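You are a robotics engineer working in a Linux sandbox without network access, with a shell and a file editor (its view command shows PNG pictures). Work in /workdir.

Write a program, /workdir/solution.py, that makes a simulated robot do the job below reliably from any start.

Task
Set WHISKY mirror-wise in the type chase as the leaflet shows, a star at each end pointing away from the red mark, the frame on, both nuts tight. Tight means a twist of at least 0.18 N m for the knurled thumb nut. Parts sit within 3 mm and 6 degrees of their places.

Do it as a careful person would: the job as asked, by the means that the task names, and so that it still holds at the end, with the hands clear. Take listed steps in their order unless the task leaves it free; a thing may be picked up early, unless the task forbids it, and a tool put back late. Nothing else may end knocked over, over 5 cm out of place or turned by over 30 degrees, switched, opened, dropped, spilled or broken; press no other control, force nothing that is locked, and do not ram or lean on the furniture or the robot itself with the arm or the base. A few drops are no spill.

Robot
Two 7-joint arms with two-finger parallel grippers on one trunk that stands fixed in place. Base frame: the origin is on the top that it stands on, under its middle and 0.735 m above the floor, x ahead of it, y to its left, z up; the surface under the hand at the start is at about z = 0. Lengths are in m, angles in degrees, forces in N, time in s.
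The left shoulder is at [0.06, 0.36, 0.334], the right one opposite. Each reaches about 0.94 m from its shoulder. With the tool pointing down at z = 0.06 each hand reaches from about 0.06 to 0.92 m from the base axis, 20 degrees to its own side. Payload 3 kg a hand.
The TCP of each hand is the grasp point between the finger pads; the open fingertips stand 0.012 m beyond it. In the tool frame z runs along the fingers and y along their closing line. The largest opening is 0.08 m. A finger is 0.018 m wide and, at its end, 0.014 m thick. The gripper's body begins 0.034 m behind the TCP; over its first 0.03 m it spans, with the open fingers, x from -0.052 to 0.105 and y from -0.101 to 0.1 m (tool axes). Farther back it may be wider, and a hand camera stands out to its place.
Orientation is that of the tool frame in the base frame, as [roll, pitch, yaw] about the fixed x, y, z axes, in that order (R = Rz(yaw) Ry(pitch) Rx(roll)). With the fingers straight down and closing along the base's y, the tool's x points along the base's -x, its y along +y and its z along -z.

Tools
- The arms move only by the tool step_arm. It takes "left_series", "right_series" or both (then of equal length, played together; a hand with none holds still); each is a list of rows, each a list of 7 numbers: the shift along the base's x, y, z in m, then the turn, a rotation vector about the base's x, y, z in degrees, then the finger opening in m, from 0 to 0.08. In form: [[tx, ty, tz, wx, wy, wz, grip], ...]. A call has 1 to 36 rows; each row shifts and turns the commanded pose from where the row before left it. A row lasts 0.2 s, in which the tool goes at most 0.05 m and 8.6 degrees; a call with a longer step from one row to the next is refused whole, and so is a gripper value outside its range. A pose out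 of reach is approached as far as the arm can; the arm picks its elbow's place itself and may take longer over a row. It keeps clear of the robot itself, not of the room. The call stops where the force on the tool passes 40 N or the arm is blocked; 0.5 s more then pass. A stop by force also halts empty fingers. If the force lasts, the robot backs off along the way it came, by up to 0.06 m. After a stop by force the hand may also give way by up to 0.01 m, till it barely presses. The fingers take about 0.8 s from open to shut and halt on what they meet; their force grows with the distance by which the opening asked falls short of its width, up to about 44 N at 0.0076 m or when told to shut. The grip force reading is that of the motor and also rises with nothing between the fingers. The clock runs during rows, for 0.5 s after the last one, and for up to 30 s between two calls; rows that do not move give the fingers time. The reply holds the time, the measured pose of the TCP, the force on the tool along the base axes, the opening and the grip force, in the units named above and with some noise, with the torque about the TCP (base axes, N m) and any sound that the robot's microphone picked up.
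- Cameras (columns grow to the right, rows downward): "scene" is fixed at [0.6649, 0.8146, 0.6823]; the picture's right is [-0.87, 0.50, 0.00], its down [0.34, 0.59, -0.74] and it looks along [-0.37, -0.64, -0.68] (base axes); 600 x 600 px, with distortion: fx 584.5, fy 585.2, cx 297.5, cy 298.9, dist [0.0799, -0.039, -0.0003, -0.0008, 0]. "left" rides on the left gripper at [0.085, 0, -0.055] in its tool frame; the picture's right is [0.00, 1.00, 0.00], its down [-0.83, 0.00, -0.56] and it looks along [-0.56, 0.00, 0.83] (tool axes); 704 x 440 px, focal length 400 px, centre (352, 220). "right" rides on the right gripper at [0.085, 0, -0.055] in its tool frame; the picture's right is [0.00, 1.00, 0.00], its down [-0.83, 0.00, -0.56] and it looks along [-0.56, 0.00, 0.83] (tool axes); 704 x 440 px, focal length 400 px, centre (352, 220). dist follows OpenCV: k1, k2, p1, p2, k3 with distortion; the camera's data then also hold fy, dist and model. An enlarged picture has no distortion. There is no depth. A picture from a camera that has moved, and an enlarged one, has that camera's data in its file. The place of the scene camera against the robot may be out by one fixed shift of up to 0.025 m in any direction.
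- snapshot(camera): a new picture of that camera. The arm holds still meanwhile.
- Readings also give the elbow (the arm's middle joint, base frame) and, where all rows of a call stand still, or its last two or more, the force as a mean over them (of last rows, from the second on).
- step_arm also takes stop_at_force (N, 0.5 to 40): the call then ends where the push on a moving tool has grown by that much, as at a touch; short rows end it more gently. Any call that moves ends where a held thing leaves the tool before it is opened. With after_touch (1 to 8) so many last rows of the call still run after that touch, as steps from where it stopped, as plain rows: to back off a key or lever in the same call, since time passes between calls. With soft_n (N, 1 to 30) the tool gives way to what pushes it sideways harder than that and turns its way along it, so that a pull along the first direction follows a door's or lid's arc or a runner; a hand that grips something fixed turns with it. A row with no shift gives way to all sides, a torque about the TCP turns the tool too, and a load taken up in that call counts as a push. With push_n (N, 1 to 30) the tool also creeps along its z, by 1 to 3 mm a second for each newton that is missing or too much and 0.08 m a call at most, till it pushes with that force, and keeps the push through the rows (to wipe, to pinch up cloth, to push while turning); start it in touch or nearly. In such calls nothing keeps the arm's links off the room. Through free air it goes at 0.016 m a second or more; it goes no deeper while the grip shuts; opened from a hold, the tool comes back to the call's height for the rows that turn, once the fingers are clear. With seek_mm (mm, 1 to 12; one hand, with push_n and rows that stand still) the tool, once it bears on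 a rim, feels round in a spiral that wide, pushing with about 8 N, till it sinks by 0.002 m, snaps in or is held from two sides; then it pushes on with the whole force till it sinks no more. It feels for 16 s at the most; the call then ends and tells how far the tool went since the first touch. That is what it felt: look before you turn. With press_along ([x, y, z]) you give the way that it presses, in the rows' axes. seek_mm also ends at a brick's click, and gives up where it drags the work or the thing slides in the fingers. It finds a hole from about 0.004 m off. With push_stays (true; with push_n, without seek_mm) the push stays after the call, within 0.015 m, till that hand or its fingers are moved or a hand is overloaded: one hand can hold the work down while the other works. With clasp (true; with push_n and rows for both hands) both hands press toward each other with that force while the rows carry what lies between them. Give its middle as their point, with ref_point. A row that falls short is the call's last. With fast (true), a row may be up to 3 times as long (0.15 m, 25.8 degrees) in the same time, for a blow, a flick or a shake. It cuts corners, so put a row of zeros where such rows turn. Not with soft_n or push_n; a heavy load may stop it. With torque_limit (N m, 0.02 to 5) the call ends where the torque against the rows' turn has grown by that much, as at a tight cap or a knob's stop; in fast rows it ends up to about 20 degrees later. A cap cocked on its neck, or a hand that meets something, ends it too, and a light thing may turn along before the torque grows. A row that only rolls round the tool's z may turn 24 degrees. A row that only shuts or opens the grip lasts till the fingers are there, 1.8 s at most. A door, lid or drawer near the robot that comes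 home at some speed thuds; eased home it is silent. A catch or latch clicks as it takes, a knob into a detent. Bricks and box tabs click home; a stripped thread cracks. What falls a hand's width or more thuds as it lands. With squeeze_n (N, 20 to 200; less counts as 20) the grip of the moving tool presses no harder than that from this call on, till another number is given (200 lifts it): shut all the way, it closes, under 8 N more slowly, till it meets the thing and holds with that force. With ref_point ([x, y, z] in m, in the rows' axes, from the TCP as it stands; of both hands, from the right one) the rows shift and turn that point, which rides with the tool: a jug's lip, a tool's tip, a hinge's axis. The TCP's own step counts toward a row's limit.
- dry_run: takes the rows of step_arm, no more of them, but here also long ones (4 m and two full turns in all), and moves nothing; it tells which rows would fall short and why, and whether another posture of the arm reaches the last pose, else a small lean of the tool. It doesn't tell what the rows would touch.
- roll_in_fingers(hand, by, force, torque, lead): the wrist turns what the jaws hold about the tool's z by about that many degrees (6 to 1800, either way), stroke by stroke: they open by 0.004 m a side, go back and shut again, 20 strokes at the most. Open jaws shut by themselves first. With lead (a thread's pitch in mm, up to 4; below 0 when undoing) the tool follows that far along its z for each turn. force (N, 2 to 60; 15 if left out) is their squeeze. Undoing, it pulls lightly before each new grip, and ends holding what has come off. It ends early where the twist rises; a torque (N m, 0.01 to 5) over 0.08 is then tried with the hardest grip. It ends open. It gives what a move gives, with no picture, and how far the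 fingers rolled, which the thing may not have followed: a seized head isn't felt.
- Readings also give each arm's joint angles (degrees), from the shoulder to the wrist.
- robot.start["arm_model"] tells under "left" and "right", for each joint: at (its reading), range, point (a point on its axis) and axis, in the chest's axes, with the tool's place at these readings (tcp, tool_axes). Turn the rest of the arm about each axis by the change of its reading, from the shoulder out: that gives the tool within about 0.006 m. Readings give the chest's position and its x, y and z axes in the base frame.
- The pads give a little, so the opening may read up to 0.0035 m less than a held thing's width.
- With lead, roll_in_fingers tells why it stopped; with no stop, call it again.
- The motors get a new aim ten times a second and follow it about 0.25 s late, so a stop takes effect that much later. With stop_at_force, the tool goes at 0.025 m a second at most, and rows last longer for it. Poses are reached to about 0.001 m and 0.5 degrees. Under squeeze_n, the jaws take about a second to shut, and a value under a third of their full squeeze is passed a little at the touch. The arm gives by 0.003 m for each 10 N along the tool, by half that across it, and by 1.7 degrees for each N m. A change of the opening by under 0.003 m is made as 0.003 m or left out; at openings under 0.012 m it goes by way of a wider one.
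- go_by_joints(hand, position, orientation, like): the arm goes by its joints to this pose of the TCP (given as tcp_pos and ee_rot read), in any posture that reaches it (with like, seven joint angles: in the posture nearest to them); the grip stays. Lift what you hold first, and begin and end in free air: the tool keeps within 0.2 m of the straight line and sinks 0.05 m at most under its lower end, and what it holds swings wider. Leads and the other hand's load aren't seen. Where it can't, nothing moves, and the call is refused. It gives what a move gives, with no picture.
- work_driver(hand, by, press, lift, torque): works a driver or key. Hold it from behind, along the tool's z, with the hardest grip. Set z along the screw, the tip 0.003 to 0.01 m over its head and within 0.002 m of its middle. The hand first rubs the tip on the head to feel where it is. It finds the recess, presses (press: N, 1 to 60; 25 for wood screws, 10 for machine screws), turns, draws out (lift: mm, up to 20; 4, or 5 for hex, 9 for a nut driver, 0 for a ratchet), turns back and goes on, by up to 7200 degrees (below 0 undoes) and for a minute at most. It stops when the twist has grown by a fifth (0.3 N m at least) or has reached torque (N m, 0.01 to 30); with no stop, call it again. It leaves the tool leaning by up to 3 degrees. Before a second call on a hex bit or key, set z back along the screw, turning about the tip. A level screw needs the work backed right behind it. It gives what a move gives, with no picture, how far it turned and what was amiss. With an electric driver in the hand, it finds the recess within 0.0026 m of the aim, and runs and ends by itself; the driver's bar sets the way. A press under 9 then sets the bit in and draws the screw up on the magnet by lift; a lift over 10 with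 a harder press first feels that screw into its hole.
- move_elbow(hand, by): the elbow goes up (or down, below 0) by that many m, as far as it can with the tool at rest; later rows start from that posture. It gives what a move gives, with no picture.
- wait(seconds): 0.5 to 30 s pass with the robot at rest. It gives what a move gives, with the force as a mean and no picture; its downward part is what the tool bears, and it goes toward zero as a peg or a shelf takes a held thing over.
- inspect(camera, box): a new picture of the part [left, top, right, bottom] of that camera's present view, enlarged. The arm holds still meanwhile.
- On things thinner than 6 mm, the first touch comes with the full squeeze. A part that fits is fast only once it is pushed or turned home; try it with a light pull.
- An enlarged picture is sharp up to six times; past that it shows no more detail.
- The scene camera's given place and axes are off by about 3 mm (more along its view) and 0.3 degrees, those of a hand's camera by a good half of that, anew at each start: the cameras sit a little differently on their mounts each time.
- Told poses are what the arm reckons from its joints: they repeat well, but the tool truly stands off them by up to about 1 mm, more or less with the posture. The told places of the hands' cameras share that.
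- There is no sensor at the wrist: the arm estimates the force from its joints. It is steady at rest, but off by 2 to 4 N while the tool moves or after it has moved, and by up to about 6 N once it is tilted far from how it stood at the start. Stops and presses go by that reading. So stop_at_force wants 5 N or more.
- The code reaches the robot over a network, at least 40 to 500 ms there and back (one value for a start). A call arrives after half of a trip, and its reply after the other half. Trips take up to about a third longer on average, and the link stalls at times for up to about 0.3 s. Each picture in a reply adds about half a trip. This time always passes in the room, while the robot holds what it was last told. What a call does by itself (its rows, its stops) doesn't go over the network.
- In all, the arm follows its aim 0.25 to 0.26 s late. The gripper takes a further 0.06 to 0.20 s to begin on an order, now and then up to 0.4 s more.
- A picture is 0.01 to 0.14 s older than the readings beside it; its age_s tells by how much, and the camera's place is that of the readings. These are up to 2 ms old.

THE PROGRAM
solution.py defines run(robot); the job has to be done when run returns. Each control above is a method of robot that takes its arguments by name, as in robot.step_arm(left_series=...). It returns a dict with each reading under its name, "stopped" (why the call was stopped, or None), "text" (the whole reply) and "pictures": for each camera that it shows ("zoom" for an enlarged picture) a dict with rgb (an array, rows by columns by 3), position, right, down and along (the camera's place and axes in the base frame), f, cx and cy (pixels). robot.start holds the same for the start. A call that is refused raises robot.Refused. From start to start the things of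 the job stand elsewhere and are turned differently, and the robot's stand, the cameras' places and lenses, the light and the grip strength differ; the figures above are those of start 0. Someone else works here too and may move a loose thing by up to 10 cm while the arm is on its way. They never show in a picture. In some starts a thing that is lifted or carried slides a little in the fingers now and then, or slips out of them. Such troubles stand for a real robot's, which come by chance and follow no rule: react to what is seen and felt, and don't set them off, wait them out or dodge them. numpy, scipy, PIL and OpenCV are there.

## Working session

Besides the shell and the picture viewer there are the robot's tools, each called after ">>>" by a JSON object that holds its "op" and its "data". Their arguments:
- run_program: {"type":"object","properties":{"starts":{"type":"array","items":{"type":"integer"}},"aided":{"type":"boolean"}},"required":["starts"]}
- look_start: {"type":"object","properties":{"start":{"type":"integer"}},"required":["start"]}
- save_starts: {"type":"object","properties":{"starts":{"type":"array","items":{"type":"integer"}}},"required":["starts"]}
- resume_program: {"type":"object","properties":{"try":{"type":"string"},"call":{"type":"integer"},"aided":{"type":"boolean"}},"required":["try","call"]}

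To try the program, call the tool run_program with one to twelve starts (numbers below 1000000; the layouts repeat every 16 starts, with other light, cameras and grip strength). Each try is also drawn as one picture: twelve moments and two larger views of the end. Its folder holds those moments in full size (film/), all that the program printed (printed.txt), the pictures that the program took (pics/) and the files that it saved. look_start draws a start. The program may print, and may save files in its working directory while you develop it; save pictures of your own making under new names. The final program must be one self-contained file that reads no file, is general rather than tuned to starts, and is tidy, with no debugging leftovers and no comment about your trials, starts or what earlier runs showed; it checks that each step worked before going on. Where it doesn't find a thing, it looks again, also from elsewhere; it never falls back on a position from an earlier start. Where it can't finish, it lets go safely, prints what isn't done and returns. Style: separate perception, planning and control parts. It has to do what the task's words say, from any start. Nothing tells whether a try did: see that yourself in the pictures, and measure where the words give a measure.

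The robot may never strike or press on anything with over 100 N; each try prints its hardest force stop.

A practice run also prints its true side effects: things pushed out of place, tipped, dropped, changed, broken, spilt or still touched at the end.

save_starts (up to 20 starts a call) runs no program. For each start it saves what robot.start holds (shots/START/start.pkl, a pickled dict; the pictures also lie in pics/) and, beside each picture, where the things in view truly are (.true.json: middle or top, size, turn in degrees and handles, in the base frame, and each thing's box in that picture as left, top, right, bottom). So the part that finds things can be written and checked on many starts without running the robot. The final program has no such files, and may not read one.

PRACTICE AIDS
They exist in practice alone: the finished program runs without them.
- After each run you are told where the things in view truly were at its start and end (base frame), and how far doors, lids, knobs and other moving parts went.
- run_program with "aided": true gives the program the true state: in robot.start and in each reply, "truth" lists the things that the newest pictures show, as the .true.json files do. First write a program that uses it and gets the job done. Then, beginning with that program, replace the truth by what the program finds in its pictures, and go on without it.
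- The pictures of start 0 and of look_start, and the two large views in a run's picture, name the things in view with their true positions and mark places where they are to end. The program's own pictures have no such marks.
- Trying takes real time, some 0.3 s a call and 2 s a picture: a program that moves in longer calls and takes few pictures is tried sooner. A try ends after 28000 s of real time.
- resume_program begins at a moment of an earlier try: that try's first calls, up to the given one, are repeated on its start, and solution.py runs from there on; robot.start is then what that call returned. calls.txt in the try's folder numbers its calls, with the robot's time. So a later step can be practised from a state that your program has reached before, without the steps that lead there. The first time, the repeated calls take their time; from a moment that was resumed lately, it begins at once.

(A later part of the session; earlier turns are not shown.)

```bash
cd /workdir && wc -l src/*.py && cat src/a_head.py
```

```text
  190 src/a_head.py
  507 src/b_perception.py
  326 src/c_planning.py
  199 src/d_control.py
  114 src/dev.py
  402 src/e_job.py
    7 src/x1.py
 1745 total
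"""Set WHISKY mirror-wise in the type chase, put the frame on and tighten both nuts.

The file has five parts: geometry, perception, planning, control and the job itself.
Lengths are in mm and angles in degrees, except where the robot is spoken to. A pose is a
4 x 4 matrix. A part's origin is the middle of its underside. The chase's y axis points away
from the red mark, and a type's y axis points to the top of its glyph.
"""
from collections import Counter, namedtuple
from contextlib import suppress
from dataclasses import dataclass, replace
from functools import lru_cache
from itertools import chain, islice, product

import cv2
import numpy as np
from scipy.spatial.transform import Rotation

# ======================================================================================
# Geometry
# ======================================================================================

CHASE = (269.8, 59.8, 22.0)
POCKET = (174.4, 27.7)
POCKET_FLOOR = 11.0
TAB = (79.5, 22.0, 9.3)
MARK = (7.35, -27.35, -16.8)    # the red triangle: half its width, y of its base and of its tip
STUD_X, STUD_TOP = 113.0, 43.0
FRAME = (264.0, 44.0, 8.0)
WINDOW = (176.0, 22.0)
FRAME_HOLE = 3.85
FRAME_SEAT, NUT_SEAT = 22.5, 30.5
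REST = (190.0, 60.0, 14.0)
NUT_RADIUS, NUT_HEIGHT, NUT_PITCH = 13.5, 13.0, 1.0
NUT_FACE, NUT_BORE, NUT_COLLAR = 12.8, 3.92, 4.3    # radii on its top; height under its knurl
TYPE_WIDTH = {"star": 23.1, "W": 29.3, "H": 24.7, "I": 14.1, "S": 17.1, "K": 21.6, "Y": 20.1}
BODY_DEPTH, BODY_TOP, GLYPH_TOP = 20.0, 36.0, 38.0
FOOT_DEPTH, FOOT_TOP = 25.8, 9.0
LEAFLET_WIDTH, LEAFLET_LENGTH, LEAFLET_LEAN = 420.0, 320.0, 35.0

# The leaflet's order of setting: from right to left as seen from the red mark.
LINE = ("star", "W", "H", "I", "S", "K", "Y", "star")

# The turn after which a part looks and fits the same again, where that is less than a full one.
PERIOD = {"H": 180, "I": 180, "S": 180, "frame": 180, "nut": 30}


def mirrored(half):
    return half + [(-x, y) for x, y in reversed(half) if x != 0]


def half_turned(half):
    return half + [(-x, -y) for x, y in half]


# Outlines of the glyphs as they look on the types from above, counter-clockwise.
GLYPHS = {
    "star": mirrored([(0, -4.1), (5, -7.4), (3.3, -1.6), (8.1, 2.1), (2.1, 2.2), (0, 7.9)]),
    "W": mirrored([(0, 1.4), (4.1, -7.7), (5.1, -8.5), (6.3, -8.2), (6.8, -7.5), (12, 6.2),
                   (13.5, 6.2), (13.5, 8), (8, 8), (8, 6.2), (8.8, 6.2), (5.3, -3.2),
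                   (1.3, 5.5), (0.5, 6.3)]),
    "H": mirrored([(6.1, -1.5), (6.1, -6.2), (4.85, -6.2), (4.85, -8), (10.3, -8), (10.3, -6.2),
                   (9, -6.2), (9, 6.2), (10.3, 6.2), (10.3, 8), (4.85, 8), (4.85, 6.2),
                   (6.1, 6.2), (6.1, 1.5)]),
    "I": mirrored([(2.75, -8), (2.75, -6.2), (1.45, -6.2), (1.45, 6.2), (2.75, 6.2), (2.75, 8)]),
    "S": half_turned([(-0.3, 8.2), (-2, 8), (-3.6, 7.4), (-5.2, 6.1), (-5.7, 5.2), (-3.4, 3.6),
                      (-2.1, 4.9), (-0.2, 5.4), (1.1, 5.2), (2.9, 4.3), (3.2, 3.7), (3.2, 3),
                      (2, 1.8), (-2.1, 1.2), (-4.7, -0.2), (-5.9, -1.7), (-6.2, -3.7),
                      (-5.7, -5.4), (-3.8, -7.2), (-1.6, -8.1)]),
    "K": [(-9.8, 8), (-9.8, 6.2), (-7.9, 6.2), (-1, 1.1), (-8.2, -6.2), (-9.8, -6.2), (-9.8, -8),
          (-4.4, -8), (-4.3, -6.4), (1.5, -0.6), (4.6, -2.8), (4.6, -6.2), (3.3, -6.2), (3.3, -8),
          (8.8, -8), (8.8, -6.2), (7.5, -6.2), (7.5, 6.2), (8.8, 6.2), (8.8, 8), (3.3, 8),
          (3.3, 6.2), (4.6, 6.2), (4.6, 0.8), (-4.1, 6.8), (-4.4, 8)],
    "Y": mirrored([(2.75, -8), (2.75, -6.2), (1.5, -6.2), (1.5, -0.6), (7.4, 6.2), (9, 6.2),
                   (9, 8), (3.6, 8), (3.6, 6.2), (0, 2.2)]),
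}

# A box, given by its pose and by its lowest and highest corner in that pose's axes.
Box = namedtuple("Box", "pose low high")


@dataclass(eq=False)
class Part:
    """A thing of the job: a glyph's name, "nut", "frame", "chase", "rest" or "leaflet".

    Members are parts that go with it; their poses are in its axes.
    """
    kind: str
    pose: np.ndarray
    score: float = 1.0
    members: tuple = ()


def pose_of(x=0.0, y=0.0, z=0.0, roll=0.0, pitch=0.0, yaw=0.0):
    pose = np.eye(4)
    pose[:3, :3] = Rotation.from_euler("xyz", [roll, pitch, yaw], degrees=True).as_matrix()
    pose[:3, 3] = x, y, z
    return pose


def inverse(pose):
    return np.linalg.inv(pose)


def transform(pose, points):
    return np.asarray(points, float) @ pose[:3, :3].T + pose[:3, 3]


def raised(pose, height):
    return pose_of(z=height) @ pose


def yaw_of(pose):
    return np.degrees(np.arctan2(pose[1, 0], pose[0, 0]))


def tilt_of(pose):
    return np.degrees(np.arccos(np.clip(pose[2, 2], -1, 1)))


def wrap(angle):
    return (angle + 180.0) % 360.0 - 180.0


def apart(a, b):
    """Level distance between two poses."""
    return np.linalg.norm(a[:2, 3] - b[:2, 3])


def turn_between(a, b):
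    return abs(wrap(yaw_of(a) - yaw_of(b)))


def difference(start, end):
    """Shift and rotation vector, in the base's axes, that lead from one pose to another."""
    turn = Rotation.from_matrix(end[:3, :3] @ start[:3, :3].T).as_rotvec(degrees=True)
    return np.r_[end[:3, 3] - start[:3, 3], turn]


def stepped(pose, step):
    """The pose after a shift and a rotation vector in the base's axes."""
    result = pose.copy()
    result[:3, :3] = Rotation.from_rotvec(step[3:], degrees=True).as_matrix() @ pose[:3, :3]
    result[:3, 3] += step[:3]
    return result


def block(pose, length, width, top, bottom=0.0, x=0.0, y=0.0):
    return Box(pose, np.array([x - length / 2, y - width / 2, bottom]),
               np.array([x + length / 2, y + width / 2, top]))


def members_of(part):
    """A part's members in the base frame."""
    return [Part(member.kind, part.pose @ member.pose) for member in part.members]


def twins_of(part):
    """All the poses that describe a part equally well."""
    return [part.pose @ pose_of(yaw=yaw) for yaw in range(0, 360, PERIOD.get(part.kind, 360))]


def boxes_of(part):
    """The room that a part takes up."""
    pose = part.pose
    if part.kind == "chase":
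        return [block(pose, *CHASE), block(pose, *TAB, y=(CHASE[1] + TAB[1]) / 2),
                block(pose, 6, 6, STUD_TOP, x=STUD_X), block(pose, 6, 6, STUD_TOP, x=-STUD_X)]
    if part.kind == "frame":
        rail, end = (FRAME[1] - WINDOW[1]) / 2, (FRAME[0] - WINDOW[0]) / 2
        return [box for side in (-1, 1) for box in (
            block(pose, FRAME[0], rail, FRAME[2], y=side * (FRAME[1] - rail) / 2),
            block(pose, end, FRAME[1], FRAME[2], x=side * (FRAME[0] - end) / 2))]
    if part.kind == "rest":
        return [block(pose, REST[0], 20, REST[2])] + [
            block(pose, 12, REST[1], REST[2], x=side * (REST[0] / 2 - 6)) for side in (-1, 1)]
    if part.kind == "nut":
        return [block(pose, 2 * NUT_RADIUS, 2 * NUT_RADIUS, NUT_HEIGHT)]
    if part.kind == "leaflet":
        sheet = pose @ pose_of(roll=-LEAFLET_LEAN)
        return [block(sheet, LEAFLET_WIDTH, 150, LEAFLET_LENGTH, y=75)]
    width = TYPE_WIDTH[part.kind]
    return [block(pose, width, BODY_DEPTH, BODY_TOP), block(pose, width, FOOT_DEPTH, FOOT_TOP)]


def finger_boxes(tool, opening):
    """The room that the two fingers take up."""
    return [box for side in (-1, 1) for box in (
        block(tool, 18, 14, 12, -7, y=side * (opening / 2 + 7)),
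        block(tool, 20, 20, -7, -20, y=side * (opening / 2 + 10)),
        block(tool, 21, 26, -20, -36, y=side * (opening / 2 + 13)))]
```

```bash
cd /workdir && cat src/b_perception.py
```

```text
# ======================================================================================
# Perception
# ======================================================================================

UP = (0.0, 0.0, 1.0)
BRIGHT, DARK, EITHER = 1, -1, 0

# The outcome of an edge fit. For each of the six freedoms, support is the share of the
# telling edges that was found in the pictures.
Fit = namedtuple("Fit", "pose support matches")


class View:
    """A picture with its camera. The mount corrects the camera's told pose."""

    def __init__(self, picture, mount, hidden_by=()):
        axes = np.column_stack([picture["right"], picture["down"], picture["along"]])
        self.told = np.eye(4)
        self.told[:3, :3] = Rotation.from_matrix(axes).as_matrix()
        self.told[:3, 3] = 1000 * np.asarray(picture["position"])
        self.mount = mount
        self.focal = picture["f"]
        self.centre = np.array([picture["cx"], picture["cy"]]) - 0.5
        self.image = cv2.GaussianBlur(np.asarray(picture["rgb"], np.float32), (0, 0), 0.7)
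        self.hidden_by = list(hidden_by)

    @property
    def pose(self):
        return self.told @ self.mount

    def project(self, points):
        """Pixels and depths of points in the base frame."""
        local = transform(inverse(self.pose), points)
        depth = np.maximum(local[..., 2], 1e-3)
        return local[..., :2] / depth[..., None] * self.focal + self.centre, depth

    def shows(self, points, boxes=(), border=2):
        """Which points lie in the picture with no box before them."""
        pixels, _ = self.project(points)
        size = np.array(self.image.shape[1::-1])
        free = np.all((pixels >= border) & (pixels <= size - 1 - border), axis=-1)
        for box in [*self.hidden_by, *boxes]:
            to_box = inverse(box.pose)
            eye = transform(to_box, self.pose[:3, 3])
            ray = transform(to_box, points) - eye
            ray[np.abs(ray) < 1e-9] = 1e-9
            a, b = (box.low + 0.3 - eye) / ray, (box.high - 0.3 - eye) / ray
            enter, leave = np.minimum(a, b).max(axis=-1), np.maximum(a, b).min(axis=-1)
            free &= ~((enter < leave) & (enter < 1) & (leave > 0))
        return free

    def sample(self, pixels):
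        return cv2.remap(self.image, pixels.astype(np.float32), None, cv2.INTER_LINEAR,
                         borderMode=cv2.BORDER_REPLICATE)

    def rectify(self, grid, boxes=()):
        """The colours at a grid of points, and where they are valid."""
        pixels, depth = self.project(grid)
        cell = np.linalg.norm(grid[0, 1] - grid[0, 0]) * self.focal / np.median(depth)
        image = cv2.GaussianBlur(self.image, (0, 0), cell / 3) if 2 < cell < 60 else self.image
        colours = cv2.remap(image, pixels.astype(np.float32), None, cv2.INTER_LINEAR,
                            borderMode=cv2.BORDER_REPLICATE)
        return colours, self.shows(grid, boxes)


def grid_on(plane, half_x, half_y, step):
    """Points on a pose's x-y plane; x grows with the column and y with the row."""
    nx, ny = int(half_x / step), int(half_y / step)
    x, y = np.meshgrid(np.arange(-nx, nx + 1) * step, np.arange(-ny, ny + 1) * step)
    return transform(plane, np.stack([x, y, np.zeros_like(x)], axis=-1))


# ---- Wire models. A row holds a point, its edge's direction, the side from which the edge
# ---- can be seen, and whether the face to its left is the brighter or the darker one.

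def edge(start, end, facing=UP, shade=EITHER, spacing=3.0, trim=0.5):
    start, end = np.array(start, float), np.array(end, float)
    length = np.linalg.norm(end - start)
    count = max(1, round(length / spacing))
    along = trim + (np.arange(count) + 0.5) / count * (length - 2 * trim)
    way = (end - start) / length
    return np.array([[*(start + s * way), *way, *facing, shade] for s in along])


def rectangle(length, width, z, shade=EITHER, spacing=4.0):
    corners = [(sx * length / 2, sy * width / 2, z)
               for sx, sy in ((-1, -1), (1, -1), (1, 1), (-1, 1))]
    return np.vstack([edge(corners[i - 1], corners[i], UP, shade, spacing / (2 - i % 2))
                      for i in range(4)])


def circle(x, radius, z, shade=EITHER, count=16):
    turn = np.arange(count) * 2 * np.pi / count
    return np.array([[x + radius * c, radius * s, z, -s, c, 0, *UP, shade]
                     for c, s in zip(np.cos(turn), np.sin(turn))])


def glyph_edges(kind):
    """The bright relief against the black top: its base on the near side, its top beyond."""
    outline, rows = GLYPHS[kind], []
    for a, b in zip(outline, outline[1:] + outline[:1]):
        if np.hypot(b[0] - a[0], b[1] - a[1]) > 1.5:
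            out = np.array([b[1] - a[1], a[0] - b[0], 0.0])
            rows += [edge((*a, BODY_TOP), (*b, BODY_TOP), out, BRIGHT, 1.5, 0.3),
                     edge((*a, GLYPH_TOP), (*b, GLYPH_TOP), -out, BRIGHT, 1.5, 0.3)]
    return np.vstack(rows)


def type_edges(kind):
    half, rows = TYPE_WIDTH[kind] / 2, []
    for side, end in product((-1, 1), (-1, 1)):
        x, facing = side * half, (side, 0, 0)
        rows += [edge((x, end * BODY_DEPTH / 2, FOOT_TOP + 2),
                      (x, end * BODY_DEPTH / 2, BODY_TOP - 1), facing),
                 edge((x, end * FOOT_DEPTH / 2, 1), (x, end * FOOT_DEPTH / 2, FOOT_TOP - 1), facing),
                 edge((x, 0, 0.2), (x, end * (FOOT_DEPTH / 2 - 1), 0.2), facing, spacing=1.5)]
    top = rectangle(2 * half, BODY_DEPTH, BODY_TOP, DARK, 2.5)
    return np.vstack([glyph_edges(kind), top, *rows])


def chase_edges():
    top, near, far = CHASE[2], CHASE[1] / 2, CHASE[1] / 2 + TAB[1]
    mark = [(-MARK[0], MARK[1], top), (MARK[0], MARK[1], top), (0, MARK[2], top)]
    tab = [(side * TAB[0] / 2, y, TAB[2]) for side, y in ((1, near), (1, far), (-1, far), (-1, near))]
    return np.vstack([rectangle(*CHASE[:2], top), rectangle(*POCKET, top),
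                      *(edge(a, b, trim=1.5) for a, b in zip(tab, tab[1:])),
                      circle(STUD_X, 2, STUD_TOP, count=8), circle(-STUD_X, 2, STUD_TOP, count=8),
                      *(edge(mark[i - 1], mark[i], spacing=1.5, trim=1) for i in range(3))])


def frame_edges():
    top = FRAME[2]
    return np.vstack([rectangle(*FRAME[:2], top), rectangle(*WINDOW, top),
                      circle(STUD_X, FRAME_HOLE, top), circle(-STUD_X, FRAME_HOLE, top)])


def nut_edges():
    knurl = circle(0, NUT_RADIUS, NUT_COLLAR, count=32)
    knurl[:, 6:9] = knurl[:, :3] * (1, 1, 0)
    return np.vstack([circle(0, NUT_FACE, NUT_HEIGHT, count=48),
                      circle(0, NUT_BORE, NUT_HEIGHT, count=24), knurl])


def leaflet_edges():
    half, lean = LEAFLET_WIDTH / 2, pose_of(roll=-LEAFLET_LEAN)
    corners = transform(lean, [(-half, 0, 200), (-half, 0, 3), (half, 0, 3), (half, 0, 200)])
    return np.vstack([edge(a, b, spacing=8) for a, b in zip(corners, corners[1:])])


@lru_cache(maxsize=None)
def edges_of(kind):
    makers = {"chase": chase_edges, "frame": frame_edges, "nut": nut_edges,
              "leaflet": leaflet_edges}
    return makers[kind]() if kind in makers else type_edges(kind)


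def model_of(part):
    """The wire model of a part with its members."""
    rows = [edges_of(part.kind)]
    for member in part.members:
        own, turn = edges_of(member.kind), member.pose[:3, :3].T
        rows.append(np.hstack([transform(member.pose, own[:, :3]), own[:, 3:6] @ turn,
                               own[:, 6:9] @ turn, own[:, 9:]]))
    return np.vstack(rows)


# ---- Fitting a wire model to the edges in pictures

def edge_profiles(view, part, spread, boxes, steps):
    """Edge strength across each visible point of the model, and how the pose moves it."""
    rows = model_of(part)
    turn = part.pose[:3, :3]
    points, way = transform(part.pose, rows[:, :3]), rows[:, 3:6] @ turn.T
    faces_eye = np.sum((rows[:, 6:9] @ turn.T) * (view.pose[:3, 3] - points), axis=1) > 0
    own = [] if part.kind in ("nut", "leaflet") else boxes_of(part)
    own += [box for member in members_of(part) for box in boxes_of(member)]
    seen = faces_eye & view.shows(points, [*own, *boxes], border=4)
    if not seen.any():
        return None
    rows, points, way = rows[seen], points[seen], way[seen]
    pixels, depth = view.project(points)
    tangent = view.project(points + 0.1 * way)[0] - pixels
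    tangent /= np.linalg.norm(tangent, axis=1, keepdims=True) + 1e-9
    normal = np.column_stack([tangent[:, 1], -tangent[:, 0]])
    per_mm = view.focal / depth
    slopes = np.column_stack([
        np.sum((view.project(transform(part.pose @ pose_of(*nudge), rows[:, :3]))[0] - pixels)
               * normal, axis=1) / per_mm / 0.01 for nudge in 0.01 * np.eye(6)])
    reach = np.max(np.linalg.norm(slopes * spread, axis=1)) + 1.0
    offsets = np.linspace(-reach, reach, steps)
    across = pixels[:, None] + (offsets * per_mm[:, None])[..., None] * normal[:, None]
    change = sum(view.sample(across + k * tangent[:, None] + 0.7 * normal[:, None])
                 - view.sample(across + k * tangent[:, None] - 0.7 * normal[:, None])
                 for k in (-2, -1, 0, 1, 2)) / 7
    strength = np.linalg.norm(change, axis=2) / np.sqrt(3)
    strength[change.sum(axis=2) * rows[:, 9:] < 0] = 0
    left, mid, right = strength[:, :-2], strength[:, 1:-1], strength[:, 2:]
    weight = np.where((mid > left) & (mid >= right), mid ** 2 / (mid ** 2 + 3.0 ** 2), 0)
    bend = np.minimum(left - 2 * mid + right, -1e-6)
    place = offsets[1:-1] + np.clip((left - right) / (2 * bend), -1, 1) * (offsets[1] - offsets[0])
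    best = np.argsort(-weight, axis=1)[:, :12]
    return dict(local=rows[:, :3], pixels=pixels, normal=normal, per_mm=per_mm, slopes=slopes,
                place=np.take_along_axis(place, best, 1), weight=np.take_along_axis(weight, best, 1))


def agreement(found, moves, blur):
    """For each move of the pose and each point: how well an edge lies at the moved point."""
    miss = (moves @ found["slopes"].T)[..., None] - found["place"]
    return found["weight"] * np.exp(-0.5 * (miss / blur) ** 2)


def best_move(found, spread, blur):
    """Search the whole spread for the move that lays most points on edges."""
    random = np.random.default_rng(0)
    reach = np.abs(found["place"]).max()
    offsets = np.linspace(-reach, reach, 161)
    width = max(blur, reach / 5)
    moves = np.vstack([np.zeros(6), random.uniform(-1, 1, (1500, 6)) * spread])
    scale = np.sqrt(np.mean(found["slopes"] ** 2, axis=0)) + 1e-9
    rows = np.arange(len(found["slopes"]))
    for _ in range(5):
        miss = offsets[:, None, None] - found["place"]
        table = (found["weight"] * np.exp(-0.5 * (miss / width) ** 2)).max(axis=2)
        index = np.rint((moves @ found["slopes"].T + reach) / (offsets[1] - offsets[0]))
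        score = table[np.clip(index, 0, 160).astype(int), rows].sum(axis=1)
        leaders = moves[np.argsort(-score)[:40]]
        scatter = random.normal(size=(1000, 6)) * np.minimum(width / scale, spread)
        scatter *= random.random((1000, 6)) < 0.5
        moves = np.vstack([leaders, np.clip(np.repeat(leaders, 25, 0) + scatter, -spread, spread)])
        width = max(blur, width * 0.6)
    return moves[0]


def fit_edges(views, part, spread, boxes=(), blur=0.25):
    """Move a part, by up to spread along and about its own axes, onto its edges in the views."""
    spread = np.asarray(spread, float)
    pose, support, matches = part.pose, np.zeros(6), []
    for coarse in (True, False):
        each = [(view, edge_profiles(view, replace(part, pose=pose), spread * coarse, boxes,
                                     160 if coarse else 40)) for view in views]
        each = [(view, one) for view, one in each if one]
        if not each:
            return Fit(pose, np.zeros(6), [])
        found = {key: np.concatenate([one[key] for _, one in each]) for key in each[0][1]}
        slopes, rows = found["slopes"], np.arange(len(found["slopes"]))
        move = best_move(found, spread, blur) if coarse else np.zeros(6)
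        stiffness = np.diag((blur / np.maximum(spread, 1e-6)) ** 2)
        for width in blur * np.array([2, 1.5, 1, 1, 1]):
            fits = agreement(found, move, width)
            weight, place = fits.max(axis=1), found["place"][rows, fits.argmax(axis=1)]
            move = np.linalg.solve(slopes.T * weight @ slopes + stiffness, slopes.T @ (weight * place))
        pose = pose @ pose_of(*move)
        support = weight @ slopes ** 2 / (np.sum(slopes ** 2, axis=0) + 1.0)
        targets = found["pixels"] + (place * found["per_mm"])[:, None] * found["normal"]
        ends = np.cumsum([len(one["local"]) for _, one in each])[:-1]
        pieces = [np.split(column, ends) for column in (
            found["local"], targets, found["normal"] / found["per_mm"][:, None], weight)]
        matches = list(zip([view for view, _ in each], *pieces))
    return Fit(pose, support, matches)


def calibrate(fits, pose, mount):
    """The camera's mount and the part's pose that explain fits made from several sides."""
    values = np.zeros(9)

    def misses(values):
        rows = [values[3:] * (0.3, 0.3, 0.3, 2.5, 2.5, 2.5)]
        for view, local, targets, normal, weight in (m for fit in fits for m in fit.matches):
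            view.mount = mount @ pose_of(*values[3:])
            placed = transform(pose @ pose_of(*values[:2], yaw=values[2]), local)
            rows.append(np.sqrt(weight) * np.sum((view.project(placed)[0] - targets) * normal, 1))
        return np.concatenate(rows)

    for _ in range(3):
        now = misses(values)
        slopes = np.column_stack([(misses(values + 0.01 * e) - now) / 0.01 for e in np.eye(9)])
        values -= np.linalg.lstsq(slopes, now, rcond=None)[0]
    return mount @ pose_of(*values[3:]), pose @ pose_of(*values[:2], yaw=values[2])


# ---- Finding things in pictures from above

def peaks_of(image, radius, least, most=60):
    """Rows and columns of an image's local maxima, highest first."""
    top = cv2.dilate(image, np.ones((2 * radius + 1,) * 2, np.uint8))
    rows, columns = np.nonzero((image == top) & (image > least))
    order = np.argsort(-image[rows, columns])[:most]
    return list(zip(rows[order], columns[order]))


def filled(outline, yaw, half, step):
    """A turned outline, drawn smoothly on a square grid."""
    size, fine = 2 * half + 1, 8
    points = transform(pose_of(yaw=yaw), [(x, y, 0) for x, y in outline])[:, :2]
    canvas = np.zeros((size * fine, size * fine), np.uint8)
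    cv2.fillPoly(canvas, [np.rint(((points / step + half + 0.5) * fine - 0.5) * 16).astype(np.int32)],
                 255, shift=4)
    return cv2.resize(canvas, (size, size), interpolation=cv2.INTER_AREA).astype(np.float32) / 255


def oblong(length, width, x=0.0, y=0.0):
    return [(x + sx * length / 2, y + sy * width / 2)
            for sx, sy in ((-1, -1), (1, -1), (1, 1), (-1, 1))]


@lru_cache(maxsize=None)
def glyph_bank():
    """Each glyph on its black top at every turn, on a 1 mm grid, ready for correlation."""
    labels, patterns, masks = [], [], []
    for kind, outline in GLYPHS.items():
        for yaw in range(0, PERIOD.get(kind, 360), 6):
            mask = filled(oblong(TYPE_WIDTH[kind] - 1.5, BODY_DEPTH - 1), yaw, 17, 1.0).ravel()
            pattern = cv2.GaussianBlur(filled(outline, yaw, 17, 1.0), (0, 0), 0.7).ravel()
            pattern = pattern - pattern @ mask / mask.sum()
            labels.append((kind, yaw))
            patterns.append(pattern * mask / np.sqrt(pattern ** 2 @ mask))
            masks.append(mask)
    return labels, np.array(patterns), np.array(masks)


def read_glyph(view, x, y, base=0.0, reach=5):
    """The type that best explains the picture round a place; it stands at the height base."""
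    grid = grid_on(pose_of(x, y, base + GLYPH_TOP - 0.7), 17 + reach, 17 + reach, 1.0)
    colours, valid = view.rectify(grid)
    grey = np.sqrt(colours[..., :2].mean(axis=2))
    patches = np.lib.stride_tricks.sliding_window_view(grey - grey.mean(), (35, 35)).reshape(-1, 35 * 35)
    labels, patterns, masks = glyph_bank()
    spread = patches ** 2 @ masks.T - (patches @ masks.T) ** 2 / masks.sum(axis=1)
    scores = patches @ patterns.T / np.sqrt(spread + 0.05 * masks.sum(axis=1))
    place, best = np.unravel_index(scores.argmax(), scores.shape)
    row, column = divmod(place, 2 * reach + 1)
    whole = valid[row + 9:row + 26, column + 9:column + 26].all()
    kind, yaw = labels[best]
    return Part(kind, pose_of(x + column - reach, y + row - reach, base, yaw=yaw),
                float(scores[place, best]) * whole)


def ground_of(view, z, step):
    """A grid at the height z that covers the near part of what a view shows."""
    size = np.array(view.image.shape[1::-1])
    rays = (np.array([(0, 0), (1, 0), (0, 1), (1, 1)]) * size - view.centre) / view.focal
    rays = np.column_stack([rays, np.ones(4)]) @ view.pose[:3, :3].T
    eye = view.pose[:3, 3]
    drop = eye[2] - z
    reach = rays[:, :2] * drop / np.maximum(-rays[:, 2:], np.linalg.norm(rays[:, :2], axis=1)[:, None] / 1.6)
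    low, high = reach.min(axis=0), reach.max(axis=0)
    return grid_on(pose_of(*(eye[:2] + (low + high) / 2), z), *((high - low) / 2 + 2 * step), step)


def disc(radius, inner=-1.0):
    span = np.arange(-int(radius), int(radius) + 1)
    distance = np.hypot(*np.meshgrid(span, span))
    shape = ((distance <= radius) & (distance > inner)).astype(np.float32)
    return shape / shape.sum()


def mean_over(image, kernel):
    return cv2.filter2D(image, -1, kernel, borderType=cv2.BORDER_REPLICATE)


def find_types(view, base=0.0):
    """The upright types in a view."""
    grid = ground_of(view, base + GLYPH_TOP - 0.7, 1.0)
    colours, valid = view.rectify(grid)
    level = np.log(colours[..., :2].mean(axis=2) + 8)
    detail = np.abs(level - cv2.GaussianBlur(level, (0, 0), 2.0))
    busy = mean_over(np.minimum(detail, 0.3), disc(8)) * valid
    found = [read_glyph(view, *grid[spot][:2], base) for spot in peaks_of(busy, 5, 0.05)]
    fits = [(part, fit_edges([view], part, (1.5, 1.5, 0, 0, 0, 5), blur=0.35))
            for part in distinct(found) if part.score > 0.72]
    return [Part(part.kind, fit.pose, part.score + fit.support[:2].mean())
            for part, fit in fits if fit.support[:2].min() > 0.38]


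def tints(colours):
    """How much bluer and how much redder than the wooden top each colour is."""
    red, green, blue = np.moveaxis(np.log(colours + 4), -1, 0)
    return blue - red, red - green


def find_nuts(view, base=0.0):
    """The nuts in a view: even grey discs with a dark bore and an edge all round."""
    grid = ground_of(view, base + NUT_HEIGHT, 1.0)
    colours, valid = view.rectify(grid)
    level = np.log(colours.mean(axis=2) + 8)
    ring = disc(10.5, 5.0)
    face = mean_over(level, ring)
    rough = np.sqrt(np.maximum(mean_over(level ** 2, ring) - face ** 2, 0))
    bore = face - mean_over(level, disc(2.0))
    grey = (mean_over(tints(colours)[0], ring) > -0.55) & (bore > 0.6) & (rough < 0.25)
    score = bore / (rough + 0.08) * grey * (mean_over(valid.astype(np.float32), disc(12)) > 0.97)
    found = []
    for spot in peaks_of(score.astype(np.float32), 8, 2.0, 8):
        guess = Part("nut", pose_of(*grid[spot][:2], base))
        fit = fit_edges([view], guess, (1.5, 1.5, 0, 0, 0, 0), blur=0.6)
        found.append(Part("nut", fit.pose, float(fit.support[:2].min())))
    return distinct([part for part in found if part.score > 0.3])


def distinct(parts, gap=12.0):
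    """Of the parts found at one place, the best."""
    kept = []
    for part in sorted(parts, key=lambda part: -part.score):
        if all(apart(part.pose, other.pose) > gap for other in kept):
            kept.append(part)
    return kept


def top_view(views, z, step):
    """The views joined on a level grid; each cell comes from the steepest view of it."""
    corners = np.vstack([ground_of(view, z, 50)[::1, ::1].reshape(-1, 3) for view in views])
    low, high = corners.min(axis=0), corners.max(axis=0)
    grid = grid_on(pose_of(*(low + high) / 2), *((high - low) / 2)[:2], step)
    joined, nearest = np.zeros(grid.shape, np.float32), np.full(grid.shape[:2], np.inf)
    for view in views:
        colours, valid = view.rectify(grid)
        slant = np.linalg.norm(grid[..., :2] - view.pose[:2, 3], axis=-1) / view.pose[2, 3]
        better = valid & (slant < nearest)
        joined[better], nearest[better] = colours[better], slant[better]
    return grid, joined, np.isfinite(nearest)


def find_shape(grid, likeness, valid, inside, outside, turns):
    """Where outlines lie best: likeness is to be high in the one set and low in the other."""
    step = np.linalg.norm(grid[0, 1] - grid[0, 0])
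    half = int(np.linalg.norm(np.vstack(inside + outside), axis=1).max() / step) + 1
    signed = ((likeness - 0.5) * valid).astype(np.float32)
    best, pose = -np.inf, None
    for yaw in turns:
        high, low = (sum(filled(outline, yaw, half, step) for outline in outlines)
                     for outlines in (inside, outside))
        score = cv2.filter2D(signed, -1, high / high.sum() - low / low.sum(),
                             borderType=cv2.BORDER_CONSTANT)
        spot = np.unravel_index(score.argmax(), score.shape)
        if score[spot] > best:
            best, pose = float(score[spot]), pose_of(*grid[spot][:2], yaw=yaw)
    return pose, best


def material_maps(views, z, step=3.0):
    """A level grid, where it is seen, and how grey, how red and how light each cell is."""
    grid, colours, valid = top_view(views, z, step)
    cool, red = tints(colours)
    light = np.log(colours.mean(axis=2) + 4)
    warm = valid & (cool <= np.median(cool[valid]))
    return (grid, valid, np.clip((cool - np.median(cool[warm]) - 0.2) / 0.3, 0, 1),
            np.clip((red - np.median(red[warm]) - 0.25) / 0.25, 0, 1), light - np.median(light[warm]))


def find_chase(views):
    """The chase: a grey bar with a tab on one side and the red mark on the other."""
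    grid, valid, grey, red, _ = material_maps(views, CHASE[2])
    length, width = CHASE[:2]
    inside = [oblong(length - 6, 6, y=side * (width / 2 - 4)) for side in (-1, 1)]
    outside = [oblong(length, 8, y=side * (width / 2 + 8)) for side in (-1, 1)]
    outside += 3 * [oblong(8, width, x=side * (length / 2 + 8)) for side in (-1, 1)]
    inside += 3 * [oblong(8, width - 6, x=side * (length / 2 - 6)) for side in (-1, 1)]
    pose, score = find_shape(grid, grey, valid, inside, outside, range(0, 180, 3))
    fit = fit_edges(views, Part("chase", pose), (6, 6, 0, 0, 0, 2.5), blur=0.6)
    poses = [fit.pose, fit.pose @ pose_of(yaw=180)]
    marks = [redness(views, transform(pose, [(0, -24.5, CHASE[2])])) for pose in poses]
    if score < 0.45 or abs(marks[0] - marks[1]) < 0.3:
        return None
    return Part("chase", poses[int(np.argmax(marks))], score)


def confirm(views, part):
    """A part at its corrected pose if it is still about where it was, or None."""
    fit = fit_edges(views, part, (6, 6, 0, 0, 0, 2.5), blur=0.6)
    return replace(part, pose=fit.pose) if min(fit.support[:2]) > 0.3 else None


def redness(views, points):
    """The mean redness at some points, over the views that show them."""
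    seen = [tints(view.sample(view.project(points)[0][None]))[1][0][view.shows(points)]
            for view in views]
    seen = np.concatenate(seen)
    return float(seen.mean()) if len(seen) else 0.0


def find_frame(views):
    """The frame: an orange bar with a long window, on its rest or on the top."""
    grid, valid, _, red, _ = material_maps(views, REST[2] + FRAME[2])
    length, width = FRAME[:2]
    inside = [oblong(length - 4, 7, y=side * 16.5) for side in (-1, 1)]
    inside += [oblong(36, width - 4, x=side * 111) for side in (-1, 1)]
    outside = [oblong(length, 8, y=side * (width / 2 + 9)) for side in (-1, 1)]
    outside += 3 * [oblong(8, width, x=side * (length / 2 + 9)) for side in (-1, 1)]
    pose, score = find_shape(grid, red, valid, inside, outside, range(0, 180, 3))
    if score < 0.5:
        return None
    fits = [fit_edges(views, Part("frame", raised(pose, base)), (8, 8, 0, 0, 0, 2.5), blur=0.6)
            for base in (REST[2], 0.0)]
    return Part("frame", max(fits, key=lambda fit: fit.support[:2].sum()).pose, score)


def find_leaflet(views):
    """The leaflet, by the line along which its white sheet stands on the wood."""
    grid, valid, grey, _, light = material_maps(views, 0.0, 4.0)
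    paper = grey * np.clip((light + 0.6) / 0.3, 0, 1)
    inside = [oblong(LEAFLET_WIDTH - 10, 10, y=9)]
    outside = [oblong(LEAFLET_WIDTH, 12, y=-10)]
    outside += 3 * [oblong(24, 10, x=side * (LEAFLET_WIDTH / 2 + 22), y=9) for side in (-1, 1)]
    pose, score = find_shape(grid, paper, valid, inside, outside, range(0, 360, 3))
    if score < 0.5:
        return None
    return Part("leaflet", fit_edges(views, Part("leaflet", pose), (12, 8, 0, 0, 0, 2.5), blur=1.0).pose, score)
```

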